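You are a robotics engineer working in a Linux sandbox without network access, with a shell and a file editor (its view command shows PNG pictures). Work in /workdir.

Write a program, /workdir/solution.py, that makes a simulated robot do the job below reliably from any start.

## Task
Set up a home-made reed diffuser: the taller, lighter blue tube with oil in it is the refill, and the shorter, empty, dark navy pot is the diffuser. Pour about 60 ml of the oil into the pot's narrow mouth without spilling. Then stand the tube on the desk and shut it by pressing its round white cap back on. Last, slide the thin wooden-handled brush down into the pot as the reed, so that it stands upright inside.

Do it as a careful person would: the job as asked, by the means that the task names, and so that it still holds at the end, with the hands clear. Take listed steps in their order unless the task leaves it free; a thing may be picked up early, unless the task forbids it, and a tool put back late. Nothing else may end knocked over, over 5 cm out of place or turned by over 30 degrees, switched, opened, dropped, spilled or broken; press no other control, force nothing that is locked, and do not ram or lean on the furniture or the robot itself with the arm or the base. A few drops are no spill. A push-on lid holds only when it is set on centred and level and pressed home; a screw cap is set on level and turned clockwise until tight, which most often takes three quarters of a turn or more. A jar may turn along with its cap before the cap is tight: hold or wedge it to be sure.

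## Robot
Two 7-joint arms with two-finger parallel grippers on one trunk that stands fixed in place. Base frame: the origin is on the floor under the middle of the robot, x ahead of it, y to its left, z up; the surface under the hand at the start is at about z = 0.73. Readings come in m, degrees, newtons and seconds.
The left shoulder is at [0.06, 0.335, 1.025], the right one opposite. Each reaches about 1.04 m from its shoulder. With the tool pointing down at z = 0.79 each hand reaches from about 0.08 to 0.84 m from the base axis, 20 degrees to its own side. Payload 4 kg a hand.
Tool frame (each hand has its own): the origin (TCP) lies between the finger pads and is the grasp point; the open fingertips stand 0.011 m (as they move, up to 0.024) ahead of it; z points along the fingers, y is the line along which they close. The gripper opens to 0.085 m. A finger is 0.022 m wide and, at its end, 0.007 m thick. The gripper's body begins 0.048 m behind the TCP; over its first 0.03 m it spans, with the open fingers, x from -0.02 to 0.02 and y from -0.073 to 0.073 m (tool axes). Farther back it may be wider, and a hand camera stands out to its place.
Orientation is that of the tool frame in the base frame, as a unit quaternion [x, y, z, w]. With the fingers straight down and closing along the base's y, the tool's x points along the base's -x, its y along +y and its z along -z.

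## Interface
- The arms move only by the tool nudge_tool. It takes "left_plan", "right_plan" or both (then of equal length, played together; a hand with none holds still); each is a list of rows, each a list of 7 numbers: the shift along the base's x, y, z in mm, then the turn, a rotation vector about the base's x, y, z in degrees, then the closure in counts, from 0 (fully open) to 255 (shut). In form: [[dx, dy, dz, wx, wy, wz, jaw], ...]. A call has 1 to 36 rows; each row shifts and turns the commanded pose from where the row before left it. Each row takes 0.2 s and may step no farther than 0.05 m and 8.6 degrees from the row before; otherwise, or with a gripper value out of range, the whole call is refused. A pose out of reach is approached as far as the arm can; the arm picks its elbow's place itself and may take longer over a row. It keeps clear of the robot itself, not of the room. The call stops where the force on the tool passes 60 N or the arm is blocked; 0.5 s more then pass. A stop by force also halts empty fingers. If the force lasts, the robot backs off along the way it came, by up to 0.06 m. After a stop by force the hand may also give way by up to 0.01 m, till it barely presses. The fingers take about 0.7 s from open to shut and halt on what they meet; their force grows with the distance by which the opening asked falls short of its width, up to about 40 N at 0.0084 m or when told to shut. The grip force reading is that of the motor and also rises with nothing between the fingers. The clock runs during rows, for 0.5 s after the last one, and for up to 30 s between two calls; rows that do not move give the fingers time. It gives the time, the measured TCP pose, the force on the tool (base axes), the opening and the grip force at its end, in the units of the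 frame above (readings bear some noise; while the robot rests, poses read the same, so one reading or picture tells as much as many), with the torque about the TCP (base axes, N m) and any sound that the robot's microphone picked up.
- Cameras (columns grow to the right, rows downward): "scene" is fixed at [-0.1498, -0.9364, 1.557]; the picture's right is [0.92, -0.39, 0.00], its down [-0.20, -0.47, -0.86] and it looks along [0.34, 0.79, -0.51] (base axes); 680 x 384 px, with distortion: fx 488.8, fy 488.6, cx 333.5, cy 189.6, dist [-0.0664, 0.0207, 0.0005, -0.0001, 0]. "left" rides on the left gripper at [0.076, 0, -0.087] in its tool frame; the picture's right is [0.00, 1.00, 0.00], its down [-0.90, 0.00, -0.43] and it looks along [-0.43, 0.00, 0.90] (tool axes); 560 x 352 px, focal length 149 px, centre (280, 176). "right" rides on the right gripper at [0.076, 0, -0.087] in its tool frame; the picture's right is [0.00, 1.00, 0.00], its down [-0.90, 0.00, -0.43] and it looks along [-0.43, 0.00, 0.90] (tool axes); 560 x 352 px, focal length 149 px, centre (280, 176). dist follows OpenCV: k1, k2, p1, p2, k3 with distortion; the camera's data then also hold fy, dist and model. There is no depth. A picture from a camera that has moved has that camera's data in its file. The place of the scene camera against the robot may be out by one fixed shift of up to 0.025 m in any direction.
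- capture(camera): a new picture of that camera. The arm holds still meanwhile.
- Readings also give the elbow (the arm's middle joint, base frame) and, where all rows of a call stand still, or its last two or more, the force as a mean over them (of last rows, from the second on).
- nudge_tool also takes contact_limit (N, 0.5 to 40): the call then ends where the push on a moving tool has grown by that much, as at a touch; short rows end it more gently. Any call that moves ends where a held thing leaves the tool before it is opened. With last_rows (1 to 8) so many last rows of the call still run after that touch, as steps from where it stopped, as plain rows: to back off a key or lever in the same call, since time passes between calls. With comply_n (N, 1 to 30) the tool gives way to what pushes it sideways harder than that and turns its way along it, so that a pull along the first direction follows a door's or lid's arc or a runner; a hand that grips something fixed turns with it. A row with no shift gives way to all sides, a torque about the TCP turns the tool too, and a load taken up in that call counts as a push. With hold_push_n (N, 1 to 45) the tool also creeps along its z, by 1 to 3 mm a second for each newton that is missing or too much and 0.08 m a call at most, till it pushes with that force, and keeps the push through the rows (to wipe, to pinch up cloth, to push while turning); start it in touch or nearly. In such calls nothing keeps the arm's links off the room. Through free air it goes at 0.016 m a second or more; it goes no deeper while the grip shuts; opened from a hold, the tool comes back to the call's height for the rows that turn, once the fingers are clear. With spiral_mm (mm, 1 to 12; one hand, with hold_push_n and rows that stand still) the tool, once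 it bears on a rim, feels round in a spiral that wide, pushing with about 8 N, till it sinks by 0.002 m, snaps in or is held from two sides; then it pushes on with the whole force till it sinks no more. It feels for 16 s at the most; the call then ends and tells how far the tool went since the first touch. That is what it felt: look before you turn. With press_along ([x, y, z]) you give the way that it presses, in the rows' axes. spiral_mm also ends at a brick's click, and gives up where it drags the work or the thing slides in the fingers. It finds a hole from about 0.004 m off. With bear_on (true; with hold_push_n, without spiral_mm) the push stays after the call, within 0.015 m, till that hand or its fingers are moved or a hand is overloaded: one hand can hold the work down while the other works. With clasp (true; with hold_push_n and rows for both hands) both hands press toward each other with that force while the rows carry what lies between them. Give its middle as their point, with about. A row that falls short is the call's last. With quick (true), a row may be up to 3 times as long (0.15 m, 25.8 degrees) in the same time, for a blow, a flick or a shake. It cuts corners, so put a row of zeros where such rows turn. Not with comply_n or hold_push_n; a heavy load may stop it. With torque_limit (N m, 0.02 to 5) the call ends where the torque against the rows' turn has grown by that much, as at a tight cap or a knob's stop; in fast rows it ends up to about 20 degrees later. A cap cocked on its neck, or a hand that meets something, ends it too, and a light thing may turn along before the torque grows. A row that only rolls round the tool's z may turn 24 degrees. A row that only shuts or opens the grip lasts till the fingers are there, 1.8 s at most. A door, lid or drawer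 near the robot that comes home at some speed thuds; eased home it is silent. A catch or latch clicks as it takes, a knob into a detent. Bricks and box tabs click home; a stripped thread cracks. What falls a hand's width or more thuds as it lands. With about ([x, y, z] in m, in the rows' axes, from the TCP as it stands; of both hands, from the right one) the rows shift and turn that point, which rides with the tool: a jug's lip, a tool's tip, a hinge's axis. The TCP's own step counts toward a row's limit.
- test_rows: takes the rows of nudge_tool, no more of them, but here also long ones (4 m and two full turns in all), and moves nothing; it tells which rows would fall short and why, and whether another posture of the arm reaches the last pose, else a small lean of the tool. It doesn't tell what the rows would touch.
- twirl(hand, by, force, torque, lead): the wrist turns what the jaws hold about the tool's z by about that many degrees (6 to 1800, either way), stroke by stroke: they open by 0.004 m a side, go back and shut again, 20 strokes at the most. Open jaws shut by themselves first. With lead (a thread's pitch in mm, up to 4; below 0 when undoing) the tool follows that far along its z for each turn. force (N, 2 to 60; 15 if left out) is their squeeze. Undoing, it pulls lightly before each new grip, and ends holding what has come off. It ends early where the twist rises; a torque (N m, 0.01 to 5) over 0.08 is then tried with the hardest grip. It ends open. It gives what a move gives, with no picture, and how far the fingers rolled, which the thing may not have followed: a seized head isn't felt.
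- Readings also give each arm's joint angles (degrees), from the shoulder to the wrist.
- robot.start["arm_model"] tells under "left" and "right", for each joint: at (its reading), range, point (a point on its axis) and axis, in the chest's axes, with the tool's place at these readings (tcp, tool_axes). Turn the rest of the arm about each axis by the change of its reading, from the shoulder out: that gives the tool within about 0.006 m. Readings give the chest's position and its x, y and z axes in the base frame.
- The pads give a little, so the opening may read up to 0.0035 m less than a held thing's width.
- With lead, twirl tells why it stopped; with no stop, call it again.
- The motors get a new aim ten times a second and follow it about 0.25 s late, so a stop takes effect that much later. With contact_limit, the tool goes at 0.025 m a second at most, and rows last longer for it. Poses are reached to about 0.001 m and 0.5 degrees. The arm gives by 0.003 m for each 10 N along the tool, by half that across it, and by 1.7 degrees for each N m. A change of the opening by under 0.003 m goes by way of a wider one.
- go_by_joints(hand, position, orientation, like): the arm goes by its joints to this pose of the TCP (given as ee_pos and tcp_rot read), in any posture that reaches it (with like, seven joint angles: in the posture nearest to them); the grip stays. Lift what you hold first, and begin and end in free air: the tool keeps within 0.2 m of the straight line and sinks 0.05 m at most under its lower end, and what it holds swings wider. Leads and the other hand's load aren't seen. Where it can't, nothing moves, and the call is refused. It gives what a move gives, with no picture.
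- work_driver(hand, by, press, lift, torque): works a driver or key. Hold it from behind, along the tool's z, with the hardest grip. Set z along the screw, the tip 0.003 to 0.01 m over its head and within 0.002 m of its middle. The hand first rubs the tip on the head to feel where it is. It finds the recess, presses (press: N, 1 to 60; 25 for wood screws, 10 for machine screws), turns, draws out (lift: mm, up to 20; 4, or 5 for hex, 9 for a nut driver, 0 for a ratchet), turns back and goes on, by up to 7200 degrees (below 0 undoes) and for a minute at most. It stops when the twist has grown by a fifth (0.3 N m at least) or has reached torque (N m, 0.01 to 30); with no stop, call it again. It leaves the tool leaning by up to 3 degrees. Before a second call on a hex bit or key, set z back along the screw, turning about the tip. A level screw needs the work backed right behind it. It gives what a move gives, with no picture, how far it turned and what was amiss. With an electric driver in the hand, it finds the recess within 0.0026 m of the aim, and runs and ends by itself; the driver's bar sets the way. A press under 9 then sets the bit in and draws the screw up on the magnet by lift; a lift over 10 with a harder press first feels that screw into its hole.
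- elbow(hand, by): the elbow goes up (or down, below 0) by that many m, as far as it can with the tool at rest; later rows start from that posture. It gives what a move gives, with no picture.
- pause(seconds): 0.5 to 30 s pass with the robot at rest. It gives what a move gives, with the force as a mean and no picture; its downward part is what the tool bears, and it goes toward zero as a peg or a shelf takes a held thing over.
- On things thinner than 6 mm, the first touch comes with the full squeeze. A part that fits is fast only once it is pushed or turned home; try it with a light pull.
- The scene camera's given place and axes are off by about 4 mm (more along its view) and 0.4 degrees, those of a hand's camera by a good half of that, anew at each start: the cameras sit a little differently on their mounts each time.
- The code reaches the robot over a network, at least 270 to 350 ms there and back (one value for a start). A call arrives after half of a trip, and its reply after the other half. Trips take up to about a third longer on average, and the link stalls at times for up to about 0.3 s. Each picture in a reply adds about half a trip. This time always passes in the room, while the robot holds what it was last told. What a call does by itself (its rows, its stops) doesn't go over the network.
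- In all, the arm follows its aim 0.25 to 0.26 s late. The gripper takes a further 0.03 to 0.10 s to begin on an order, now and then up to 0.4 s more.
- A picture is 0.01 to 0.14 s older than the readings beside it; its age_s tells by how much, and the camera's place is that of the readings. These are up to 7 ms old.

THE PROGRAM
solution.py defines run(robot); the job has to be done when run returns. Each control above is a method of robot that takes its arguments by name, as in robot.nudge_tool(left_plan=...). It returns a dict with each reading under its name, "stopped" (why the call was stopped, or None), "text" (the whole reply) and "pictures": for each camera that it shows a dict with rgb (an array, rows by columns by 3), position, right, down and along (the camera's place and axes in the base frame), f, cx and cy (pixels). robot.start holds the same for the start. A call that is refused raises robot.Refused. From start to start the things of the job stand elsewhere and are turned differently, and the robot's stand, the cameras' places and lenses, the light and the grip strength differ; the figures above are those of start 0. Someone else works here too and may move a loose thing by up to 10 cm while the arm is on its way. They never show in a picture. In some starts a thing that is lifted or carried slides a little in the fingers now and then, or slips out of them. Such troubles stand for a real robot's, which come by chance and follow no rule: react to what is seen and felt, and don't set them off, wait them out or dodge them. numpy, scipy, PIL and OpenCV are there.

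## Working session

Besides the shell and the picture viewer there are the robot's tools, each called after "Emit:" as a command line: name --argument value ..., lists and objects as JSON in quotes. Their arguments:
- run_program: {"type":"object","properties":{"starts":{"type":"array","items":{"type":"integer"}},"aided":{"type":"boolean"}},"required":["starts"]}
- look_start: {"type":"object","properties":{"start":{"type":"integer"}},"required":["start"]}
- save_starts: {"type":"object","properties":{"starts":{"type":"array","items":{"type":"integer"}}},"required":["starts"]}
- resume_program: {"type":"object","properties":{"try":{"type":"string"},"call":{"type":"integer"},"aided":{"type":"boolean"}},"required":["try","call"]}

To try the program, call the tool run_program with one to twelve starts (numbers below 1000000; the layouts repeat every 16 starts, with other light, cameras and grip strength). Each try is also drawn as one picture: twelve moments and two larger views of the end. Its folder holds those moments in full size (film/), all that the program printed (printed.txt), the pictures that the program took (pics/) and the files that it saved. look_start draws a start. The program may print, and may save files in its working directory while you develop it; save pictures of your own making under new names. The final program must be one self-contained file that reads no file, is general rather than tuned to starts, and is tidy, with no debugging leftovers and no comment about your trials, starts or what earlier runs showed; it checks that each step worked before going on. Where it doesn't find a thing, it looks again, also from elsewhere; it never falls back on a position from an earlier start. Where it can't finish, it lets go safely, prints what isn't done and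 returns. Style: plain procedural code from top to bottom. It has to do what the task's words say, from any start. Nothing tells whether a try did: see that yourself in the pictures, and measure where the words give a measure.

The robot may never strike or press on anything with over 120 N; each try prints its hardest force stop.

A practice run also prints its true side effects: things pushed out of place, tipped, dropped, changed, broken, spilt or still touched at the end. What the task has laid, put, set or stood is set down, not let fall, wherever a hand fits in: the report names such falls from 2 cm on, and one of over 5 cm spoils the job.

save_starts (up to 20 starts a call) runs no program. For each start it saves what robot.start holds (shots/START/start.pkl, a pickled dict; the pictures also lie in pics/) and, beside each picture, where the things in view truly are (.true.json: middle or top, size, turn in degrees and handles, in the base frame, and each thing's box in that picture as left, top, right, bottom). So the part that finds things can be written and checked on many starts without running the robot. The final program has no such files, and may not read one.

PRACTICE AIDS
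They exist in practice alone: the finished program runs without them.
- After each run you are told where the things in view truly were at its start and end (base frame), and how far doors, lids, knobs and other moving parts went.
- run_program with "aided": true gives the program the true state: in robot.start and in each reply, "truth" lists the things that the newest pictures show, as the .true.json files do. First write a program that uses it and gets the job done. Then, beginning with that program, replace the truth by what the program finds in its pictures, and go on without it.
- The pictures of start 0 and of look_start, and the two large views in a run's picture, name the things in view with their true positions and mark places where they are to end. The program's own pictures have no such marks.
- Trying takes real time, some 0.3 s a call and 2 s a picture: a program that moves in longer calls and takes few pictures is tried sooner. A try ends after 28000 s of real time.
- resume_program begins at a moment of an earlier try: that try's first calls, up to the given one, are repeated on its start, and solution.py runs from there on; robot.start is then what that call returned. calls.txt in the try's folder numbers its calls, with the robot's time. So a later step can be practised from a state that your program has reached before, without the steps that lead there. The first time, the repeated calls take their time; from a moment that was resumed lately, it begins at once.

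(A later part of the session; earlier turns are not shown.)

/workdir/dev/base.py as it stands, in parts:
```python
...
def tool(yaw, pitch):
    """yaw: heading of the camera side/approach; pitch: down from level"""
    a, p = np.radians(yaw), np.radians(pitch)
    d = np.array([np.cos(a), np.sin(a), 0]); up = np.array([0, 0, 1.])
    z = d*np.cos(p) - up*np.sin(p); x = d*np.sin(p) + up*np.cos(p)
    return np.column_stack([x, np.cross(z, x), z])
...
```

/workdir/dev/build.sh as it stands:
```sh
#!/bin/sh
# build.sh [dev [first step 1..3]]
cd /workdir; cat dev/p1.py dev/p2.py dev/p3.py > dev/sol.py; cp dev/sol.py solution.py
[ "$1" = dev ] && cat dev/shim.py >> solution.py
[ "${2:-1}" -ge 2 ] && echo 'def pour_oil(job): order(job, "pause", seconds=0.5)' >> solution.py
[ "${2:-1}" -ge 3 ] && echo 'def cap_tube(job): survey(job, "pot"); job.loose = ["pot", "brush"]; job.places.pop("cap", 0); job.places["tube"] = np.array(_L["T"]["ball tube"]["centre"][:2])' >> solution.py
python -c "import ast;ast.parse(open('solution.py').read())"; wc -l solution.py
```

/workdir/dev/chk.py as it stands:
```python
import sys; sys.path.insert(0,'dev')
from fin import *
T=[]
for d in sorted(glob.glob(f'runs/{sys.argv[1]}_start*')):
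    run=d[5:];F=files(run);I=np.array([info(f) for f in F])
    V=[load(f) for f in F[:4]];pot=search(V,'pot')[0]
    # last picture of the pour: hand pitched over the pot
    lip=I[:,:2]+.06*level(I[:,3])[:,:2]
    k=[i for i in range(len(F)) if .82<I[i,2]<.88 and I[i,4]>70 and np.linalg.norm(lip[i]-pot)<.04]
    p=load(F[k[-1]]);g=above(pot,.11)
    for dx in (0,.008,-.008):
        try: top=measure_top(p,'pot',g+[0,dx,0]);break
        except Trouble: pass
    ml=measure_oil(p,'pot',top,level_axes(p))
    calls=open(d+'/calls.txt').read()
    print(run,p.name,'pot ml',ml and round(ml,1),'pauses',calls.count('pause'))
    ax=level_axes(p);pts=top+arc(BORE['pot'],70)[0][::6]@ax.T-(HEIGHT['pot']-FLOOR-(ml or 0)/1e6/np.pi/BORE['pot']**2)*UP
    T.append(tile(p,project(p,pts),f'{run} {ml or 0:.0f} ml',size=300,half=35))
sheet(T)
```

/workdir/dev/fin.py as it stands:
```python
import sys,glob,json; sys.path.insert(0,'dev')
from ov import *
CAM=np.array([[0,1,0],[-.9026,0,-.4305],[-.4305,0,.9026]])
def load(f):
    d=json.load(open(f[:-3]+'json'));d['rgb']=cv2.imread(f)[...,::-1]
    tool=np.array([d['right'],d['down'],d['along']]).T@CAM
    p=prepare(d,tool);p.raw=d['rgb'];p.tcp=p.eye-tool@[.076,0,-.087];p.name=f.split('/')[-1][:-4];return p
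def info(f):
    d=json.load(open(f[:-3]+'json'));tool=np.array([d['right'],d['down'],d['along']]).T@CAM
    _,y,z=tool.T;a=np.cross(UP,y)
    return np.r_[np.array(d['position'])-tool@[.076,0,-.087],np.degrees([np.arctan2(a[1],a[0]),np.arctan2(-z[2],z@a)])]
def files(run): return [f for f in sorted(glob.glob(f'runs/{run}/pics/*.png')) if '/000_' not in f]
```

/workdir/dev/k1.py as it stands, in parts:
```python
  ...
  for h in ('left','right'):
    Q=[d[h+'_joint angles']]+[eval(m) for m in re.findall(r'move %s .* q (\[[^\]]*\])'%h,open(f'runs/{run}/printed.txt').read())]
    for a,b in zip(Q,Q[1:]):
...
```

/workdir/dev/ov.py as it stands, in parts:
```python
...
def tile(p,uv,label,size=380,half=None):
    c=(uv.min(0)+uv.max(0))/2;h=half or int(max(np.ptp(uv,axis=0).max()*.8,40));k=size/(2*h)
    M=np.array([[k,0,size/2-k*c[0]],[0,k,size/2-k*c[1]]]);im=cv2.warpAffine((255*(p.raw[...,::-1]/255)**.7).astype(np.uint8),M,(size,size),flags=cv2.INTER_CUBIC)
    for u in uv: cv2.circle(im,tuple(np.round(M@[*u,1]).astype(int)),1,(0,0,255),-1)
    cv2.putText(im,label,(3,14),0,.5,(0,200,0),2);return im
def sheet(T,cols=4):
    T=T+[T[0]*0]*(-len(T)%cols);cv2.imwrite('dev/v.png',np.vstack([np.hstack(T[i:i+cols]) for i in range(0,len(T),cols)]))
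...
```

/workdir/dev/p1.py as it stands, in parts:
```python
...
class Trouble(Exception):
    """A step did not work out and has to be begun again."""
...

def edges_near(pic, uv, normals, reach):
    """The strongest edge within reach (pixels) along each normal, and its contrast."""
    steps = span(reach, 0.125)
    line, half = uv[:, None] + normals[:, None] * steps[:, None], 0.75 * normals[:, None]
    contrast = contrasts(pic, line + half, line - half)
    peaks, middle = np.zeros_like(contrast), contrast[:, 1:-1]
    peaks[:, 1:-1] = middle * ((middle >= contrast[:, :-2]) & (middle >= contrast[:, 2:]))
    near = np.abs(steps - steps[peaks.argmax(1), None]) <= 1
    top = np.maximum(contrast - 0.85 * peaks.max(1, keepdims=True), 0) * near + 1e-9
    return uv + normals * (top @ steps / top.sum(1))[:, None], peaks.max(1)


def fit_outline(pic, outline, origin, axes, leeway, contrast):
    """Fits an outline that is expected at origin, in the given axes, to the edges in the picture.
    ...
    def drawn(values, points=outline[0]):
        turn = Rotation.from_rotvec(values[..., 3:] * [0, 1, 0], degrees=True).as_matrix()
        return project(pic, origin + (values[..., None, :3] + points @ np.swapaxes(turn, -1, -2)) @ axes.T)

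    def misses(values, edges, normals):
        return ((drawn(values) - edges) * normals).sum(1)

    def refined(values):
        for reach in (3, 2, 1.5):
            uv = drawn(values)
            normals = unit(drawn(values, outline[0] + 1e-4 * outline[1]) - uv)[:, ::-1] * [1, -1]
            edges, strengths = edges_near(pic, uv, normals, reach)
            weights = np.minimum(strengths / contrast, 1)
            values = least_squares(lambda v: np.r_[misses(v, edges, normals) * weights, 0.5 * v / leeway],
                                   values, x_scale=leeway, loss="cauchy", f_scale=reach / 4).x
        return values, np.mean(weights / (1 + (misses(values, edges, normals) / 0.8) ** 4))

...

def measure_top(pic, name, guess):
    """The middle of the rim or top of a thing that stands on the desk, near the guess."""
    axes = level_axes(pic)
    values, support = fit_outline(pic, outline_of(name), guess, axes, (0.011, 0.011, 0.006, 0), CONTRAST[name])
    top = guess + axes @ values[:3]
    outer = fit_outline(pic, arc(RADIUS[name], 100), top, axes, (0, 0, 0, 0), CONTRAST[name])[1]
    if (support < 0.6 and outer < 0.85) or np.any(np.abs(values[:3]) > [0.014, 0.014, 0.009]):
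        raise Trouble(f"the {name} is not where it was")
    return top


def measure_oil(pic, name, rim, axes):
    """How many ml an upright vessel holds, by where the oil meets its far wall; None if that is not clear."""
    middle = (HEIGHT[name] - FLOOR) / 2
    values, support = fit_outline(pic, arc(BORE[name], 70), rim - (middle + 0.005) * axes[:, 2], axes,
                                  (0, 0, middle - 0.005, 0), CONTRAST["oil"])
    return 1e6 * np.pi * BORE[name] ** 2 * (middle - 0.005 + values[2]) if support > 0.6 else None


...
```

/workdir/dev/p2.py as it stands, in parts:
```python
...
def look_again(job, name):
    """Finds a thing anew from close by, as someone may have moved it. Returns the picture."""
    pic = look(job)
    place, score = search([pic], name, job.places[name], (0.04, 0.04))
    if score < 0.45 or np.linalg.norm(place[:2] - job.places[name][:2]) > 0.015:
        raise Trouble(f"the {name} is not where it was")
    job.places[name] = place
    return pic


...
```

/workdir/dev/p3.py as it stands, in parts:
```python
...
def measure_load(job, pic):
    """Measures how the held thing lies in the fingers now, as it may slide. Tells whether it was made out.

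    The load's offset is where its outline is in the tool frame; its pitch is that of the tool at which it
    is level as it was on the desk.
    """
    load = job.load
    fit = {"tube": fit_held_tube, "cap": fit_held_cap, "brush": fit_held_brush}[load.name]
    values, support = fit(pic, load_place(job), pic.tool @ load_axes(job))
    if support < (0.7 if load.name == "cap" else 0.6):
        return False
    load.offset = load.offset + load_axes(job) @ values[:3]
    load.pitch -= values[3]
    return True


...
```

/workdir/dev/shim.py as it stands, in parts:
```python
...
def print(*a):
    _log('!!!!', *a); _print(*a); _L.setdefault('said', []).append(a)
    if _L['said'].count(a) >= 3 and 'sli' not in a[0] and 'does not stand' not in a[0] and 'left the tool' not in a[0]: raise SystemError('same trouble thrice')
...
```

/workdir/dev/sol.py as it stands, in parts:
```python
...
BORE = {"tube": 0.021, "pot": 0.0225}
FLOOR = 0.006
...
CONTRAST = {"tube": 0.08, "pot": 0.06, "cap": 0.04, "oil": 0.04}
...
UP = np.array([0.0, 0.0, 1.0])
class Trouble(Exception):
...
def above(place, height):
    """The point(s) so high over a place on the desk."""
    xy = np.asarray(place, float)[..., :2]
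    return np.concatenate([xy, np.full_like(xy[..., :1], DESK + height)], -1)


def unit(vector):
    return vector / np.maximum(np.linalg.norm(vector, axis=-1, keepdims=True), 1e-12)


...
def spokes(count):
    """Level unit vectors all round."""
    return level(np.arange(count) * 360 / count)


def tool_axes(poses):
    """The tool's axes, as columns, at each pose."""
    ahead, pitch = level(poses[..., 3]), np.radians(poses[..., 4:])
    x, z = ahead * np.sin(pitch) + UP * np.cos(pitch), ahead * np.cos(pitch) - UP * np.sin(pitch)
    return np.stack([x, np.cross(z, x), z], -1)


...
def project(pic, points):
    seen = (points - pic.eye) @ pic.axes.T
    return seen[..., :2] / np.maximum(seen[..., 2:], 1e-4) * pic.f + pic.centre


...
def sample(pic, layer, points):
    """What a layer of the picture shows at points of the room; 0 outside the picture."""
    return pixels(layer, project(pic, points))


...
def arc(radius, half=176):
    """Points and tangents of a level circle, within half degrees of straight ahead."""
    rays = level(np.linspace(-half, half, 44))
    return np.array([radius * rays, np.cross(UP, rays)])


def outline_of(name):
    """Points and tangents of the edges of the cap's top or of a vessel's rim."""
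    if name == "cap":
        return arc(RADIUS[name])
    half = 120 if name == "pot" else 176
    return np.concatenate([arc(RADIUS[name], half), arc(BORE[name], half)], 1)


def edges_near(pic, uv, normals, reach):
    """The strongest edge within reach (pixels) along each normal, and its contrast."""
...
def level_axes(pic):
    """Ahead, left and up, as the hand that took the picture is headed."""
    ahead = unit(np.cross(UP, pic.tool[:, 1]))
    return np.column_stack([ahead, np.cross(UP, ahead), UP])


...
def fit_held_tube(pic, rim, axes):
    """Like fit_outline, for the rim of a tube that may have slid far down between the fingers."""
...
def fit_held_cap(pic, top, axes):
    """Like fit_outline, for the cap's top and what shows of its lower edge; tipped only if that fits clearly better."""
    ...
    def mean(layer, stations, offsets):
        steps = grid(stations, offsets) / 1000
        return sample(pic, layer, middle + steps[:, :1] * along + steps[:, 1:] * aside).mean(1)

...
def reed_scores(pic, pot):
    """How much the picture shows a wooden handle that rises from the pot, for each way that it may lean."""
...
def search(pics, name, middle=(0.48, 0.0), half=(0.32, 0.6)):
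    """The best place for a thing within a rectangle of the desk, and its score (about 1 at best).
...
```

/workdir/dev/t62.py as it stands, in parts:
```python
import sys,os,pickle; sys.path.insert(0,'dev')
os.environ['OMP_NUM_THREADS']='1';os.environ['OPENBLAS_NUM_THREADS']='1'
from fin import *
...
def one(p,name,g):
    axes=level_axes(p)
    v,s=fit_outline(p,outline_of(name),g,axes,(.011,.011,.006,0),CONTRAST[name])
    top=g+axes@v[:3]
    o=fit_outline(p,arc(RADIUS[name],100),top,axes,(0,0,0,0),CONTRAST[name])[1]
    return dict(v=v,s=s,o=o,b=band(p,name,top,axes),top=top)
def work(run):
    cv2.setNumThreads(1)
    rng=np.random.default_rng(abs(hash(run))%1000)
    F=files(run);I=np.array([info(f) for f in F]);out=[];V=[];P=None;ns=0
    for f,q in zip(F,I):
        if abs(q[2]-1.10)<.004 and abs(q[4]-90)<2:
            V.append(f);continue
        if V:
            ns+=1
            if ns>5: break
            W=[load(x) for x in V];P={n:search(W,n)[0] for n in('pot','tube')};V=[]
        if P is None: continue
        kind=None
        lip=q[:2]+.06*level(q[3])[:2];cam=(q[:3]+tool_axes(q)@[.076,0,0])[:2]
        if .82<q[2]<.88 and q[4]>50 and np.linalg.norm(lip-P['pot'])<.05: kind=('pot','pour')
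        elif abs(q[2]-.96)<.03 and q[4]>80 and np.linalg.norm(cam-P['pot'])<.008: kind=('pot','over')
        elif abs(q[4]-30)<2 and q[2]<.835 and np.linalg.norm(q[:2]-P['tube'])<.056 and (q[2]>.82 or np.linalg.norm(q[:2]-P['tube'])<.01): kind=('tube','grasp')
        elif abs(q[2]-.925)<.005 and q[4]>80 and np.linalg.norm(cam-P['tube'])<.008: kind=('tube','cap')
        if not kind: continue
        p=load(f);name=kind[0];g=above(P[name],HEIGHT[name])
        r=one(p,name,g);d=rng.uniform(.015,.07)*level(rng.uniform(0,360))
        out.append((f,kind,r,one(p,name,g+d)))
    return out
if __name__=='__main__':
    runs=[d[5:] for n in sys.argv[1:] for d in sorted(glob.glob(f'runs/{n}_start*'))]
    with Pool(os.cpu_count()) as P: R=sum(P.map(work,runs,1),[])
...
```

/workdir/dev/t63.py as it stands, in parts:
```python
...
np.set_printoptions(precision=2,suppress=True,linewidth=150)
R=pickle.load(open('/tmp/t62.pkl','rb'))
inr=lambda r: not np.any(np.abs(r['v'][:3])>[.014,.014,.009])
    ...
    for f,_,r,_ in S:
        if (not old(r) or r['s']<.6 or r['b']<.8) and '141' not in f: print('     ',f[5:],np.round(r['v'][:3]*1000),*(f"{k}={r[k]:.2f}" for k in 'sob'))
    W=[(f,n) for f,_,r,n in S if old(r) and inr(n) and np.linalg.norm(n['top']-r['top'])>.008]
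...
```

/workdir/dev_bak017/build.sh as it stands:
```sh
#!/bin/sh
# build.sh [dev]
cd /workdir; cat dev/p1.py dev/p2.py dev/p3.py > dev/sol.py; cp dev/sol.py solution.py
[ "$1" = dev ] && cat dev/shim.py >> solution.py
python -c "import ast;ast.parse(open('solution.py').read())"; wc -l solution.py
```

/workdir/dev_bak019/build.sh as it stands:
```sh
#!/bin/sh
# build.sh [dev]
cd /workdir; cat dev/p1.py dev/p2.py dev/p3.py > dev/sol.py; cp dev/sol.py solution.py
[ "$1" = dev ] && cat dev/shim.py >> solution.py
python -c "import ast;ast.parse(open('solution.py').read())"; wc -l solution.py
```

```bash
cd /workdir && cat > dev/t64.py <<'E'
import sys,os,pickle; sys.path.insert(0,'dev')
from fin import *
from multiprocessing import Pool
np.set_printoptions(precision=2,suppress=True,linewidth=150)
def rim_share(pic, name, top, axes):
    points, tangents = outline_of(name) @ axes.T
    uv = project(pic, top + points)
    normals = unit(project(pic, top + points + 1e-4 * tangents) - uv)[:, ::-1] * [1, -1]
    edges, strengths = edges_near(pic, uv, normals, 1.5)
    hits = np.minimum(strengths / CONTRAST[name],1) / (1+(np.linalg.norm(edges - uv, axis=1) / 0.8)**4)
    return hits.reshape(2, -1).max(0).mean()
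def w(x):
    f,kind,r,n=x;p=load(f)
    for q in (r,n): q['e']=rim_share(p,kind[0],q['top'],level_axes(p))
    return x
if __name__=='__main__':
    R=pickle.load(open('/tmp/t62.pkl','rb'))
    with Pool(2) as P: R=P.map(w,R,20)
    pickle.dump(R,open('/tmp/t64.pkl','wb'))
    inr=lambda r: not np.any(np.abs(r['v'][:3])>[.014,.014,.009])
    old=lambda r: inr(r) and (r['s']>=.6 or r['o']>=.85)
    R=[r for r in R if not(r[1][1]=='pour' and 60<info(r[0])[4]<72)]
    for kind in sorted({r[1] for r in R}):
        S=[r for r in R if r[1]==kind]
        print(kind,len(S))
        for k in 'se': print('  ',k,np.percentile([r[2][k] for r in S],[0,1,3,10,50]))
        print('   z',np.percentile([r[2]['v'][2]*1000 for r in S],[0,1,10,50,90,99,100]))
        for f,_,r,_ in S:
            if (not old(r) or r['e']<.87): print('     ',f[5:],np.round(r['v'][:3]*1000),*(f"{k}={r[k]:.2f}" for k in 'soe'))
        W=[(f,n) for f,_,r,n in S if old(r) and inr(n) and np.linalg.norm(n['top']-r['top'])>.008]
        print('   wrong',len(W))
        for k in 'se': print('  ',k,np.percentile([n[k] for f,n in W],[50,90,97,99,100]))
E
python dev/t64.py
```

```text
('pot', 'over') 52
   s [0.53 0.54 0.55 0.6  0.73]
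   e [0.98 0.98 0.99 0.99 1.  ]
   z [-4.87 -4.23 -2.11  0.82  4.66  5.68  5.72]
   wrong 26
   s [0.26 0.38 0.39 0.39 0.39]
   e [0.42 0.57 0.62 0.64 0.65]
('pot', 'pour') 673
   s [0.5  0.56 0.74 0.86 0.96]
   e [0.92 0.95 0.96 0.98 1.  ]
   z [-8.37 -6.37 -2.31  1.08  4.65  7.12  8.72]
      063_start141/pics/039_left.png [ 7. -3. -4.] s=0.50 o=0.65 e=0.95
      063_start141/pics/091_left.png [ 1. -6.  4.] s=0.51 o=0.43 e=0.92
      063_start141/pics/137_left.png [ 7. -4. -3.] s=0.51 o=0.75 e=0.98
      063_start141/pics/183_left.png [ 6. -5. -3.] s=0.51 o=0.82 e=0.98
      063_start141/pics/227_left.png [ 6. -5. -4.] s=0.51 o=0.77 e=0.98
   wrong 543
   s [0.28 0.4  0.46 0.51 0.55]
   e [0.42 0.6  0.65 0.7  0.85]
('tube', 'cap') 105
   s [0.56 0.58 0.69 0.74 0.96]
   e [0.96 0.97 0.97 0.98 1.  ]
   z [-8.98 -5.7  -2.46  0.46  3.69  5.7   6.93]
      028_start57/pics/142_right.png [1. 4. 4.] s=0.56 o=0.13 e=1.00
   wrong 71
   s [0.24 0.35 0.39 0.43 0.47]
   e [0.36 0.51 0.56 0.61 0.63]
('tube', 'grasp') 374
   s [0.57 0.73 0.78 0.85 0.94]
   e [0.77 0.97 0.98 0.99 1.  ]
   z [-7.68 -6.18 -3.43 -0.02  3.22  6.61  7.05]
      063_start146/pics/064_left.png [ 1.  1. -1.] s=0.57 o=0.72 e=0.77
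   wrong 312
   s [0.28 0.4  0.43 0.48 0.58]
   e [0.42 0.6  0.67 0.72 0.81]
```

```bash
cd /workdir && mkdir -p dev_bak063 && cp dev/p?.py dev_bak063/ && cat > dev/e40.py <<'E'
s=open('dev/p1.py').read()
old=s[s.index('def measure_top('):s.index('def measure_oil(')]
new='''def rim_share(pic, name, top, axes):
    """The share of a vessel's rim that shows its inner or its outer edge; a soft picture merges the two."""
    points, tangents = outline_of(name) @ axes.T
    uv = project(pic, top + points)
    edges, strengths = edges_near(pic, uv, normals_of(project(pic, top + points + 1e-4 * tangents) - uv), 1.5)
    marks = np.minimum(strengths / CONTRAST[name], 1) * closeness(np.linalg.norm(edges - uv, axis=1))
    return marks.reshape(2, -1).max(0).mean()


def measure_top(pic, name, guess):
    """The middle of the rim of a vessel that stands on the desk, near the guess."""
    axes = level_axes(pic)
    values, support = fit_outline(pic, outline_of(name), guess, axes, (0.011, 0.011, 0.006, 0), CONTRAST[name])
    top = guess + axes @ values[:3]
    if (support < 0.6 and rim_share(pic, name, top, axes) < 0.85) or np.any(np.abs(values[:3]) > [0.014, 0.014, 0.012]):
        raise Trouble(f"the {name} is not where it was")
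    return top


'''
s=s.replace(old,new)
s=s.replace('''def edges_near(''','''def normals_of(tangents):
    return unit(tangents)[:, ::-1] * [1, -1]


def closeness(misses):
    """About 1 for a point within a pixel of an edge, and 0 farther off."""
    return 1 / (1 + (misses / 0.8) ** 4)


def edges_near(''',1)
a='''normals = unit(drawn(values, outline[0] + 1e-4 * outline[1]) - uv)[:, ::-1] * [1, -1]'''
assert a in s
s=s.replace(a,'''normals = normals_of(drawn(values, outline[0] + 1e-4 * outline[1]) - uv)''')
a='np.mean(weights / (1 + (misses(values, edges, normals) / 0.8) ** 4))'
assert a in s
s=s.replace(a,'np.mean(weights * closeness(misses(values, edges, normals)))')
open('dev/p1.py','w').write(s)
E
python dev/e40.py && dev/build.sh && awk 'length>120' solution.py; head -5 dev/ov.py; python dev/chk.py 063 2>&1 | tail -20
```

```text
1362 solution.py
import sys,pickle; sys.path.insert(0,'dev')
from sol import *
np.set_printoptions(precision=1,suppress=True,linewidth=200)
def lp(run,n):
    r=pickle.load(open(f'runs/{run}/{n if isinstance(n,str) else "s%d"%n}.pkl','rb'));h=r['hand'];d=r['now']
063_start137 053_right pot ml 60.2 pauses 2
063_start138 056_right pot ml 65.1 pauses 2
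063_start139 055_right pot ml 61.2 pauses 2
063_start140 056_left pot ml 63.0 pauses 2
Traceback (most recent call last):
  File "/workdir/dev/chk.py", line 10, in <module>
    p=load(F[k[-1]]);g=above(pot,.11)
             ~^^^^
IndexError: list index out of range
```

```bash
cd /workdir && sed -i 's/^    p=load(F\[k\[-1\]\])/    if not k: print(run,"no pour");continue\n    p=load(F[k[-1]])/' dev/chk.py && python dev/chk.py 063; grep -H . runs/{044,048,049,056,063}_start*/printed.txt | grep -v start141 | sed 's/runs.//;s/.printed.txt//' | cut -c1-150; cat dev/shim.py | head -80
```

```text
063_start137 053_right pot ml 60.2 pauses 2
063_start138 056_right pot ml 65.1 pauses 2
063_start139 055_right pot ml 61.2 pauses 2
063_start140 056_left pot ml 63.0 pauses 2
063_start141 no pour
063_start142 058_left pot ml 54.7 pauses 2
063_start143 061_left pot ml 62.3 pauses 2
063_start144 064_left pot ml 61.8 pauses 2
063_start145 065_left pot ml 58.3 pauses 2
063_start146 094_left pot ml 58.6 pauses 2
063_start147 088_left pot ml 57.3 pauses 4
063_start148 064_right pot ml 57.0 pauses 2
044_start91:While bringing the brush to the pot: the brush is not in the fingers.
044_start91:While standing the brush in the pot: the brush does not stand in the pot.
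044_start92:While pouring the oil and standing the tube on the desk: the tube has slipped in the fingers.
044_start92:While capping the tube: the cap has slipped in the fingers.
044_start92:While getting clear: the cap did not get down to the desk.
044_start92:While bringing the brush to the pot: a move was stopped in row 8 (right hand): the held thing left the tool; the commanded pose is now the
044_start92:While standing the brush in the pot: the brush does not stand in the pot.
044_start92:While bringing the brush to the pot: the pot is not where it was.
044_start95:While pouring the oil and standing the tube on the desk: the tube has slipped in the fingers.
048_start109:While pouring the oil and standing the tube on the desk: the tube has slipped in the fingers.
048_start112:While pouring the oil and standing the tube on the desk: the tube has slipped in the fingers.
048_start112:While bringing the brush to the pot: a move was stopped in row 5 (left hand): the held thing left the tool; the commanded pose is now the
048_start112:While standing the brush in the pot: the brush does not stand in the pot.
049_start114:While pouring the oil and standing the tube on the desk: the tube has slipped in the fingers.
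049_start116:While pouring the oil and standing the tube on the desk: the tube has slipped in the fingers.
049_start116:While pouring the oil and standing the tube on the desk: the pot is not where it was.
049_start116:While pouring the oil and standing the tube on the desk: the tube has slipped in the fingers.
049_start116:While pouring the oil and standing the tube on the desk: the tube has slipped in the fingers.
049_start116:While pouring the oil and standing the tube on the desk: the pot is not where it was.
049_start118:While pouring the oil and standing the tube on the desk: the tube has slipped in the fingers.
049_start118:While bringing the brush to the pot: a move was stopped in row 7 (right hand): the held thing left the tool; the commanded pose is now th
049_start118:While standing the brush in the pot: the brush does not stand in the pot.
049_start119:While bringing the brush to the pot: a move was stopped in row 9 (right hand): the held thing left the tool; the commanded pose is now th
049_start119:While standing the brush in the pot: the brush does not stand in the pot.
049_start124:While pouring the oil and standing the tube on the desk: the tube has slipped in the fingers.
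049_start124:While pouring the oil and standing the tube on the desk: the tube has slipped in the fingers.
049_start124:While bringing the brush to the pot: the brush is not where it was.
049_start124:While standing the brush in the pot: the brush does not stand in the pot.
049_start124:While bringing the brush to the pot: the brush droops in the fingers.
049_start124:While standing the brush in the pot: the brush does not stand in the pot.
056_start126:While bringing the brush to the pot: a move was stopped in row 5 (right hand): the held thing left the tool; the commanded pose is now th
056_start126:While standing the brush in the pot: the brush does not stand in the pot.
056_start126:While bringing the brush to the pot: a move was stopped in row 5 (right hand): the held thing left the tool; the commanded pose is now th
056_start126:While standing the brush in the pot: the brush does not stand in the pot.
056_start129:While bringing the brush to the pot: a move was stopped in row 9 (right hand): the held thing left the tool; the commanded pose is now th
056_start129:While standing the brush in the pot: the brush does not stand in the pot.
063_start146:While pouring the oil and standing the tube on the desk: a move was stopped in row 11 (left hand): the force on the tool changed by as mu


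# ======== development logging only
import pickle as _pk, time as _tm
np.set_printoptions(precision=1, suppress=True, linewidth=200)
_L = dict(n=0, T={}, calls=0, fits=[], log=open('log.txt', 'w'))
_print = print
def _log(*a): _print(*a, file=_L['log'], flush=True)
def print(*a):
    _log('!!!!', *a); _print(*a); _L.setdefault('said', []).append(a)
    if _L['said'].count(a) >= 3 and 'sli' not in a[0] and 'does not stand' not in a[0] and 'left the tool' not in a[0]: raise SystemError('same trouble thrice')
class _Robot:
    def __init__(s, r): s.r = r; s.start = r.start; s.Refused = r.Refused
    def __getattr__(s, k):
        def call(**a):
            r = getattr(s.r, k)(**a); _L['calls'] += 1
            if k == 'capture':
                _L['raw'] = r['pictures']; _L['T'] = {t['name']: t for t in r.get('truth') or [] if 'centre' in t}
            elif k == 'test_rows': _log('   test_rows', r['text'][:300])
            else:
                j = _L['job']; old = j.now; j.now = r; p = pose_now(j); h = j.hand; j.now = old
                _log('  c%d t%.0f %s %s' % (_L['calls'], r['time_s'], k[:5], h[0]), np.r_[p[:3]*1000, p[3:]], 'w%.1f' % (r[h+'_grip_width']*1000), 'F', r.get(h+'_mean force', r[h+'_wrist_force']),
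                     'q', [round(v) for v in r[h+'_joint angles']], r.get('heard') or '', ('STOP ' + r['stopped'][:90]) if r['stopped'] else '')
            return r
        return call
def _wrap(name, after):
    f = globals()[name]
    def g(*a, **k):
        if a and hasattr(a[0], 'robot'): _L['job'] = a[0]
        t = _tm.process_time(); r = f(*a, **k); after(r, _tm.process_time() - t, *a); return r
    globals()[name] = g
_N = {'tube': 'ball tube', 'pot': 'brush pot', 'cap': 'ball tube cap', 'brush': 'dusting brush'}
def _true(n):
    t = _L['T'].get(_N[n]); return '' if not t else 'TRUE %s tilt %s' % (t['centre'], t.get('tilt'))
def _look(r, t, job):
    _L['n'] += 1; r.n = _L['n']; r.tcp = reading(job, 'ee_pos')
    _pk.dump(dict(pictures=_L['raw'], truth=list(_L['T'].values()), now={k: v for k, v in job.now.items() if k != 'pictures'}, hand=job.hand), open('s%d.pkl' % r.n, 'wb'))
    _log('  pic', r.n)
    for n in ('pot', 'tube'):
        if _L['T'].get(_N[n], {}).get('tilt', 0) > 0 and not (job.load and job.load.name == n): _log('  TILTED', n, _true(n))
def _fit(r, t, pic, outline, origin, axes, leeway, *a):
    _L['fits'].append((pic.n, outline, origin, axes, leeway, r)); _pk.dump(_L['fits'], open('fits.pkl', 'wb'))
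    _log('     fit%d pic%d' % (len(_L['fits']) - 1, pic.n), r[0]*[1000, 1000, 1000, 1], 'sup %.2f cpu %.1f' % (r[1], t))
_wrap('order', lambda *a: None); _wrap('look', _look); _wrap('fit_outline', _fit)
_wrap('search', lambda r, t, pics, n, *a: _log('     search', n, r[0][:2]*1000, r[0][2:], '%.2f' % r[1], _true(n)))
_wrap('measure_top', lambda r, t, pic, n, *a: _log('     top', n, r*1000, _true(n)))
_wrap('measure_oil', lambda r, t, pic, n, *a: _log('     OIL', n, r))
_wrap('measure_load', lambda ok, t, j, r: _log('     load' if ok else '     NOFIT', j.load.name, j.load.offset*1000, 'pitch %.1f slid %.1f tilt %.1f' % (j.load.pitch, np.linalg.norm(j.load.offset - j.load.first[0])*1000, pose_now(j)[4] - j.load.pitch), 'at', (r.tcp + r.tool @ j.load.offset)*1000, _true(j.load.name)))
_wrap('fit_held_brush', lambda r, t, *a: _log('     ferrule %.1f sup %.2f' % (r[0][0]*1000, r[1])))
_wrap('ranked', lambda r, t, *a: [_log('  WAY %.2f (room %.2f)' % (c, w.cost), h, q, {k: np.round(v, 3).tolist() for k, v in vars(w).items() if k not in ('path', 'cost')}, 'cpu %.1f' % t) for c, h, q, w in r[:2]])
_wrap('reed_scores', lambda r, t, *a: _log('     reed %.2f' % r.max(), r.argmax()))
_wrap('measure_droop', lambda r, t, j: _log('     DROOP', j.load.pitch - j.load.first[1]))
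_wrap('tip_out', lambda r, t, *a: _log('     OIL est %.1f' % r))
_run = run
def run(robot): _run(_Robot(robot))
```

```bash
cd /workdir && cat > dev/t65.py <<'E'
import sys,os,pickle; sys.path.insert(0,'dev')
os.environ['OMP_NUM_THREADS']='1';os.environ['OPENBLAS_NUM_THREADS']='1'
from fin import *
from multiprocessing import Pool
def ink(pic,top):
    middle = sample(pic, pic.ink, top + np.vstack([0.004 * spokes(5), 0.01 * spokes(10)]))
    return middle.mean() - np.median(sample(pic, pic.ink, top + 0.019 * spokes(10)))
def work(run):
    cv2.setNumThreads(1)
    if open(f'runs/{run}/printed.txt').read().strip(): return run,{}
    F=files(run);I=np.array([info(f) for f in F]);G=[];last=None
    for f,q in zip(F,I):
        s=abs(q[2]-1.10)<.004 and abs(q[4]-90)<2
        if s!=last: G.append([]);last=s
        G[-1].append(f)
    if len(G)!=7: return run,{'groups':len(G)}
    o={}
    try:
        V=[load(f) for f in G[0]];P={}
        for n in('tube','pot','cap','brush'): P[n],o['s1_'+n]=search(V,n)
        H=[load(f) for f in G[1]]
        pl,o['again_tube']=search([H[0]],'tube',P['tube'],(.04,.04));o['d_tube']=-np.linalg.norm(pl-P['tube'])*1000
        rim=measure_top(H[2],'tube',measure_top(H[1],'tube',above(pl,.135)))
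        mid=(.135-FLOOR)/2;ax=level_axes(H[3]);rim=measure_top(H[3],'tube',rim)
        o['oil_sup']=fit_outline(H[3],arc(BORE['tube'],70),rim-(mid+.005)*UP,ax,(0,0,mid-.005,0),.04)[1]
        o['oil']=measure_oil(H[3],'tube',rim,ax)
        off=(rim-H[3].tcp)@H[3].tool;A=H[3].tool.T@ax
        o['held_tube']=min(fit_held_tube(p,p.tcp+p.tool@off,p.tool@A)[1] for p in H[4::2])
        V=[load(f) for f in G[2]]
        for n in('tube','cap'): P[n],o['s2_'+n]=search(V,n)
        H=[load(f) for f in G[3]]
        pl,o['again_cap']=search([H[0]],'cap',P['cap'],(.04,.04));o['d_cap']=-np.linalg.norm(pl-P['cap'])*1000
        o['ink']=max(ink(p,above(pl,.022)) for p in V+H[:1])
        q=info(G[3][1]);A=tool_axes(np.r_[0,0,0,0,q[4]]).T;off=np.array([0,0,.013])+A@[0,0,.01]
        o['held_cap']=min(fit_held_cap(p,p.tcp+p.tool@off,p.tool@A)[1] for p in H[1:4])
        V=[load(f) for f in G[4]]
        for n in('pot','brush'): P[n],o['s3_'+n]=search(V,n)
        H=[load(f) for f in G[5]]
        pl,o['again_brush']=search([H[0]],'brush',P['brush'],(.04,.04));o['d_brush']=-np.linalg.norm((pl-P['brush'])[:2])*1000
        pl2,o['again_brush2']=search([H[1]],'brush',pl,(.04,.04));o['d_brush2']=-np.linalg.norm((pl-pl2)[:2])*1000
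        V=[load(f) for f in G[6]]
        P['pot'],o['s4_pot']=search(V,'pot')
        o['reed']=np.sort([reed_scores(pic, P['pot']) for pic in V], 0)[-3:].mean(0).max()
        o['nobrush']=-search(V,'brush')[1]
        axis = above(P['tube'], 0) + np.linspace(0.02, 0.08, 4)[:, None] * UP
        o['stands']=np.sort([sample(pic, pic.blue, axis).mean() for pic in V])[-2:].mean()
    except Exception as e: print(run,repr(e))
    return run,o
if __name__=='__main__':
    runs=[d[5:] for n in sys.argv[1:] for d in sorted(glob.glob(f'runs/{n}_start*'))]
    with Pool(os.cpu_count()) as P: R=dict(P.map(work,runs,1))
    pickle.dump(R,open('/tmp/t65.pkl','wb'))
    for k in dict.fromkeys(k for o in R.values() for k in o):
        L=sorted((o[k],r) for r,o in R.items() if o.get(k) is not None)
        print(f'{k:13s} n={len(L)} med {L[len(L)//2][0]:.3f} max {L[-1][0]:.3f} low:',' '.join(f'{v:.3f}({r.replace("_start","/")})' for v,r in L[:4]))
E
timeout 3000 python dev/t65.py 027 028 031 038 044 048 049 056 063 > /tmp/t65.txt 2>&1; cat /tmp/t65.txt
```

```text
Still running in the background as job /tmp/bash_jobs.1000/95b8269dc2bb (pid 14626).
```

```bash
cat /tmp/t65.txt
```

```text
s1_tube       n=74 med 0.925 max 0.983 low: 0.818(027/44) 0.845(027/49) 0.850(056/132) 0.854(038/81)
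s1_pot        n=74 med 0.851 max 0.926 low: 0.752(028/57) 0.759(049/117) 0.764(056/133) 0.765(048/101)
s1_cap        n=74 med 0.927 max 0.972 low: 0.813(028/58) 0.865(031/64) 0.873(028/54) 0.881(027/42)
s1_brush      n=74 med 1.143 max 1.174 low: 1.078(027/52) 1.094(038/88) 1.094(031/68) 1.095(031/72)
again_tube    n=74 med 0.803 max 0.982 low: 0.657(027/46) 0.677(028/62) 0.692(027/49) 0.697(049/113)
d_tube        n=74 med -4.301 max -0.000 low: -14.560(056/132) -11.281(049/122) -10.607(031/67) -9.823(056/135)
oil_sup       n=74 med 0.987 max 0.999 low: 0.714(038/81) 0.816(044/97) 0.843(049/121) 0.911(028/60)
oil           n=74 med 151.950 max 152.423 low: 151.411(048/101) 151.445(049/117) 151.482(044/96) 151.493(063/148)
held_tube     n=74 med 0.882 max 0.939 low: 0.781(056/136) 0.791(028/58) 0.810(038/86) 0.816(049/121)
s2_tube       n=74 med 0.927 max 0.974 low: 0.830(049/120) 0.843(027/44) 0.847(038/81) 0.854(048/104)
s2_cap        n=74 med 0.927 max 0.969 low: 0.862(028/58) 0.875(031/64) 0.876(048/103) 0.878(027/42)
again_cap     n=74 med 0.996 max 0.999 low: 0.905(056/132) 0.944(063/148) 0.946(048/102) 0.948(044/100)
d_cap         n=74 med -2.828 max -0.000 low: -8.500(031/67) -7.649(049/122) -7.071(038/81) -6.671(031/68)
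ink           n=74 med 0.071 max 0.098 low: 0.040(048/103) 0.049(038/88) 0.050(063/142) 0.051(048/107)
held_cap      n=74 med 0.856 max 0.903 low: 0.757(063/144) 0.791(048/106) 0.794(038/88) 0.799(048/107)
s3_pot        n=74 med 0.821 max 0.912 low: 0.733(028/58) 0.736(048/106) 0.740(063/138) 0.747(044/90)
s3_brush      n=74 med 1.155 max 1.184 low: 1.081(056/136) 1.091(027/47) 1.094(028/58) 1.097(044/99)
again_brush   n=74 med 1.153 max 1.187 low: 1.041(048/107) 1.100(048/101) 1.103(028/58) 1.107(048/106)
d_brush       n=74 med -3.500 max -0.500 low: -9.962(048/103) -8.902(049/122) -7.649(056/132) -7.382(028/65)
again_brush2  n=74 med 1.085 max 1.152 low: 0.940(049/122) 0.952(027/50) 0.956(027/44) 0.983(031/66)
d_brush2      n=74 med -1.118 max -0.000 low: -3.536(048/107) -3.500(056/128) -3.041(049/113) -3.041(028/59)
s4_pot        n=74 med 0.695 max 0.771 low: 0.607(063/138) 0.609(056/133) 0.612(048/101) 0.622(027/51)
reed          n=74 med 0.965 max 0.996 low: 0.745(027/44) 0.804(038/82) 0.832(049/113) 0.842(027/51)
nobrush       n=74 med -0.353 max -0.251 low: -0.446(048/103) -0.446(056/135) -0.444(031/75) -0.442(028/59)
stands        n=74 med 1.000 max 1.000 low: 0.992(031/72) 0.992(038/88) 0.995(028/56) 1.000(056/136)
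groups        n=5 med 9.000 max 9.000 low: 9.000(048/105) 9.000(048/108) 9.000(056/127) 9.000(063/140)
```

```bash
cd /workdir && python - <<'E'
import pickle,numpy as np
R=pickle.load(open('/tmp/t64.pkl','rb'))
for kind in sorted({r[1] for r in R}):
    L=sorted(((np.abs(r[2]['v'][:2]).max()*1000,r[0][5:]) for r in R if r[1]==kind),reverse=True)
    print(kind,[(round(float(a),1),b) for a,b in L[:2]])
E
cp /tmp/t64.pkl /tmp/t64_old.pkl
cat > dev/e41.py <<'E'
s=open('dev/p1.py').read()
a='(0.011, 0.011, 0.006, 0), CONTRAST[name])';assert a in s
s=s.replace(a,'(0.0165, 0.0165, 0.008, 0), CONTRAST[name])')
a='[0.014, 0.014, 0.012]';assert a in s
s=s.replace(a,'[0.02, 0.02, 0.012]')
open('dev/p1.py','w').write(s)
s=open('dev/p2.py').read()
a='job.places[name][:2]) > 0.015';assert a in s
s=s.replace(a,'job.places[name][:2]) > 0.021')
open('dev/p2.py','w').write(s)
E
python dev/e41.py; dev/build.sh; sed -i 's/(.011,.011,.006,0)/(.0165,.0165,.008,0)/;s/rng.uniform(.015,.07)/rng.uniform(.02,.08)/' dev/t62.py; sed -i 's/\[.014,.014,.009\]/[.02,.02,.012]/' dev/t64.py; timeout 560 python dev/t62.py 038 044 048 049 056 063 && python dev/t64.py
```

```text
('pot', 'over') [(9.3, '063_start140/pics/191_left.png'), (8.2, '044_start99/pics/152_left.png')]
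('pot', 'pour') [(8.6, '063_start140/pics/050_left.png'), (8.5, '049_start122/pics/037_right.png')]
('tube', 'cap') [(9.9, '056_start132/pics/114_left.png'), (8.6, '048_start103/pics/099_right.png')]
('tube', 'grasp') [(11.8, '027_start43/pics/021_left.png'), (8.4, '063_start139/pics/026_right.png')]
1362 solution.py
921
('pot', 'over') 52
   s [0.54 0.54 0.55 0.6  0.72]
   e [0.98 0.98 0.99 0.99 1.  ]
   z [-4.89 -4.2  -2.15  0.83  4.67  5.69  5.73]
   wrong 33
   s [0.3  0.35 0.37 0.39 0.4 ]
   e [0.44 0.53 0.58 0.62 0.64]
('pot', 'pour') 456
   s [0.5  0.51 0.71 0.85 0.95]
   e [0.85 0.95 0.96 0.98 1.  ]
   z [-7.19 -5.32 -2.36  0.99  4.86  7.34  8.69]
      038_start88/pics/033_right.png [-4.  1.  4.] s=0.56 o=0.50 e=0.85
      063_start141/pics/039_left.png [ 7. -3. -4.] s=0.50 o=0.65 e=0.95
      063_start141/pics/091_left.png [ 1. -6.  4.] s=0.51 o=0.43 e=0.91
      063_start141/pics/137_left.png [ 7. -4. -3.] s=0.51 o=0.75 e=0.98
      063_start141/pics/183_left.png [ 6. -5. -4.] s=0.51 o=0.82 e=0.98
      063_start141/pics/227_left.png [ 6. -5. -4.] s=0.51 o=0.77 e=0.98
   wrong 386
   s [0.31 0.44 0.48 0.53 0.64]
   e [0.46 0.63 0.68 0.77 1.  ]
('tube', 'cap') 70
   s [0.58 0.61 0.68 0.73 0.96]
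   e [0.96 0.97 0.97 0.98 1.  ]
   z [-8.98 -6.72 -2.88 -0.2   3.81  5.8   6.93]
   wrong 55
   s [0.27 0.49 0.56 0.6  0.65]
   e [0.38 0.66 0.74 0.75 0.77]
('tube', 'grasp') 268
   s [0.57 0.72 0.75 0.84 0.94]
   e [0.77 0.96 0.97 0.99 1.  ]
   z [-7.68 -6.42 -4.88 -0.14  3.38  6.63  7.05]
      063_start146/pics/064_left.png [ 1.  1. -1.] s=0.57 o=0.72 e=0.77
   wrong 235
   s [0.3  0.42 0.49 0.52 0.57]
   e [0.47 0.65 0.71 0.77 0.95]
```

```bash
cd /workdir && cat > dev/t66.py <<'E'
import sys; sys.path.insert(0,'dev')
from fin import *
R=pickle.load(open('/tmp/t64.pkl','rb'));T=[]
for f,kind,r,n in R:
    if not np.any(np.abs(n['v'][:3])>[.02,.02,.012]) and np.linalg.norm(n['top']-r['top'])>.004 and (n['s']>=.58 or n['e']>=.8):
        print(f[5:],kind,(n['top']-r['top'])*1000,n['v'][:3]*1000,'s %.2f e %.2f'%(n['s'],n['e']),'true s %.2f'%r['s'])
        p=load(f);T.append(tile(p,project(p,n['top']+outline_of(kind[0])[0][::2]@level_axes(p).T),f[9:26],size=300,half=45))
for f,kind,r,n in R:
    if '146/pics/064' in f or '88/pics/033' in f:
        p=load(f);T.append(tile(p,project(p,r['top']+outline_of(kind[0])[0][::2]@level_axes(p).T),f[9:26],size=300,half=65))
sheet(T)
E
python dev/t66.py
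```

```text
038_start78/pics/131_left.png ('tube', 'cap') [1.9 0.4 9.2] [-17.9  10.3   7.5] s 0.65 e 0.77 true s 0.96
038_start84/pics/061_left.png ('tube', 'grasp') [-5.   1.5  4.6] [15.5 -8.9  5.6] s 0.60 e 0.77 true s 0.89
038_start86/pics/053_right.png ('pot', 'pour') [ 69.1 -18.2 -10.4] [ 1.3 10.9 -6. ] s 0.59 e 0.86 true s 0.96
044_start91/pics/021_right.png ('tube', 'grasp') [-0.2 -5.2  4.5] [-10.6 -18.9   2.8] s 0.59 e 0.78 true s 0.94
044_start92/pics/090_left.png ('pot', 'pour') [-1.4 -2.2  9.9] [-15.9 -16.3   8.7] s 0.56 e 1.00 true s 0.93
048_start106/pics/036_right.png ('pot', 'pour') [ 4.  -3.5  6.6] [ 7.6 17.8  9.6] s 0.64 e 0.86 true s 0.83
049_start119/pics/047_left.png ('pot', 'pour') [ 1.7 -0.1  5.1] [-6.  17.7  4.1] s 0.60 e 0.83 true s 0.96
056_start130/pics/041_left.png ('pot', 'pour') [-1.3 -1.6  5.1] [ 15.2 -19.6  -1.5] s 0.59 e 0.74 true s 0.71
063_start139/pics/021_right.png ('tube', 'grasp') [  0.2 -10.9   9.3] [ 16.7 -16.5   8.2] s 0.57 e 0.95 true s 0.91
```

View /workdir/dev/v.png

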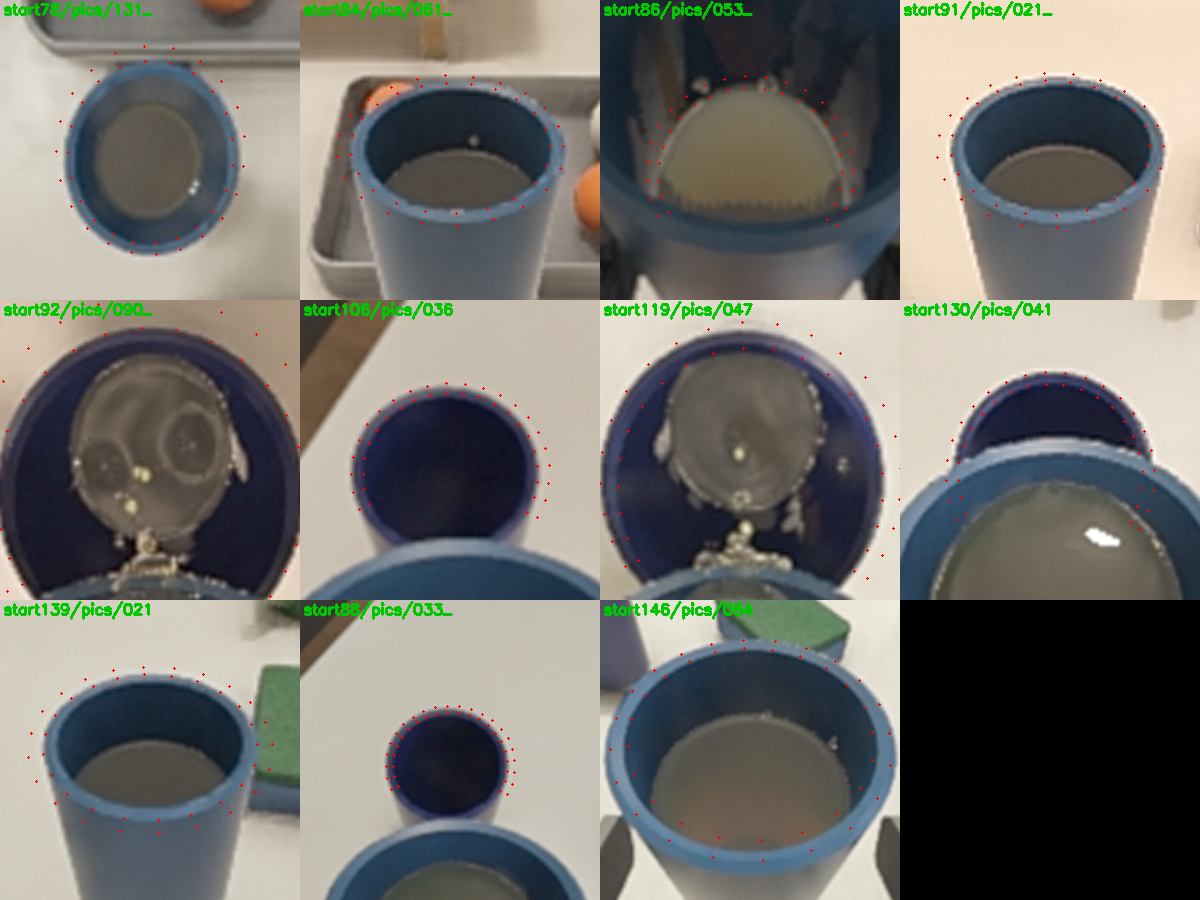

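```bash
cd /workdir && cat > dev/e42.py <<'E'
s=open('dev/p1.py').read()
old=s[s.index('def measure_top('):s.index('def measure_oil(')]
new='''def measure_top(pic, name, guess):
    """The middle of the rim of a vessel that stands on the desk, near the guess."""
    axes, top = level_axes(pic), guess
    for _ in range(2):
        top = np.r_[top[:2], guess[2]]
        values, support = fit_outline(pic, outline_of(name), top, axes, (0.011, 0.011, 0.006, 0), CONTRAST[name])
        top = top + axes @ values[:3]
    shows = support > 0.6 or rim_share(pic, name, top, axes) > 0.85
    if not shows or np.any(np.abs(top - guess) > [0.02, 0.02, 0.012]):
        raise Trouble(f"the {name} is not where it was")
    return top


'''
open('dev/p1.py','w').write(s.replace(old,new))
E
python dev/e42.py; dev/build.sh; cat > dev/t67.py <<'E'
import sys,os,pickle; sys.path.insert(0,'dev')
os.environ['OMP_NUM_THREADS']='1';os.environ['OPENBLAS_NUM_THREADS']='1'
from fin import *
from multiprocessing import Pool
def m(p,name,g):
    try: return measure_top(p,name,g)
    except Trouble: return None
def w(x):
    f,kind,r,n=x;p=load(f);ax=level_axes(p)
    g=[q['top']-ax@q['v'][:3] for q in(r,n)]
    return f,kind,r,g,[m(p,kind[0],q) for q in g]
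if __name__=='__main__':
    R=pickle.load(open('/tmp/t64_old.pkl','rb'))
    R=[r for r in R if not(r[1][1]=='pour' and 60<info(r[0])[4]<72)]
    with Pool(2) as P: R=P.map(w,R,20)
    D=[];far=[]
    for f,kind,r,g,(a,b) in R:
        if a is None: print('REJECTED',f[5:],kind);continue
        D.append(np.linalg.norm(a-r['top']))
        if D[-1]>.003: print('changed',f[5:],kind,(a-r['top'])*1000,'old s %.2f'%r['s'])
        if b is not None and np.linalg.norm(a-b)>.004: print('wrong accepted',f[5:],kind,(b-a)*1000,'guess off',(g[1]-a)*1000)
    print(len(R),np.percentile(D,[50,90,99])*1000)
E
timeout 570 python dev/t67.py
```

```text
1365 solution.py
wrong accepted 038_start86/pics/026_right.png ('tube', 'grasp') [-74.   27.7 -10.8] guess off [-56.4  32.6  -3. ]
1204 [0.  0.  0.1]
```

```bash
cd /workdir && dev/build.sh && awk 'length>120' solution.py; grep -c "truth\|_L\b\|open(" solution.py; cp solution.py dev/final_v8.py
```

```text
1365 solution.py
0
```

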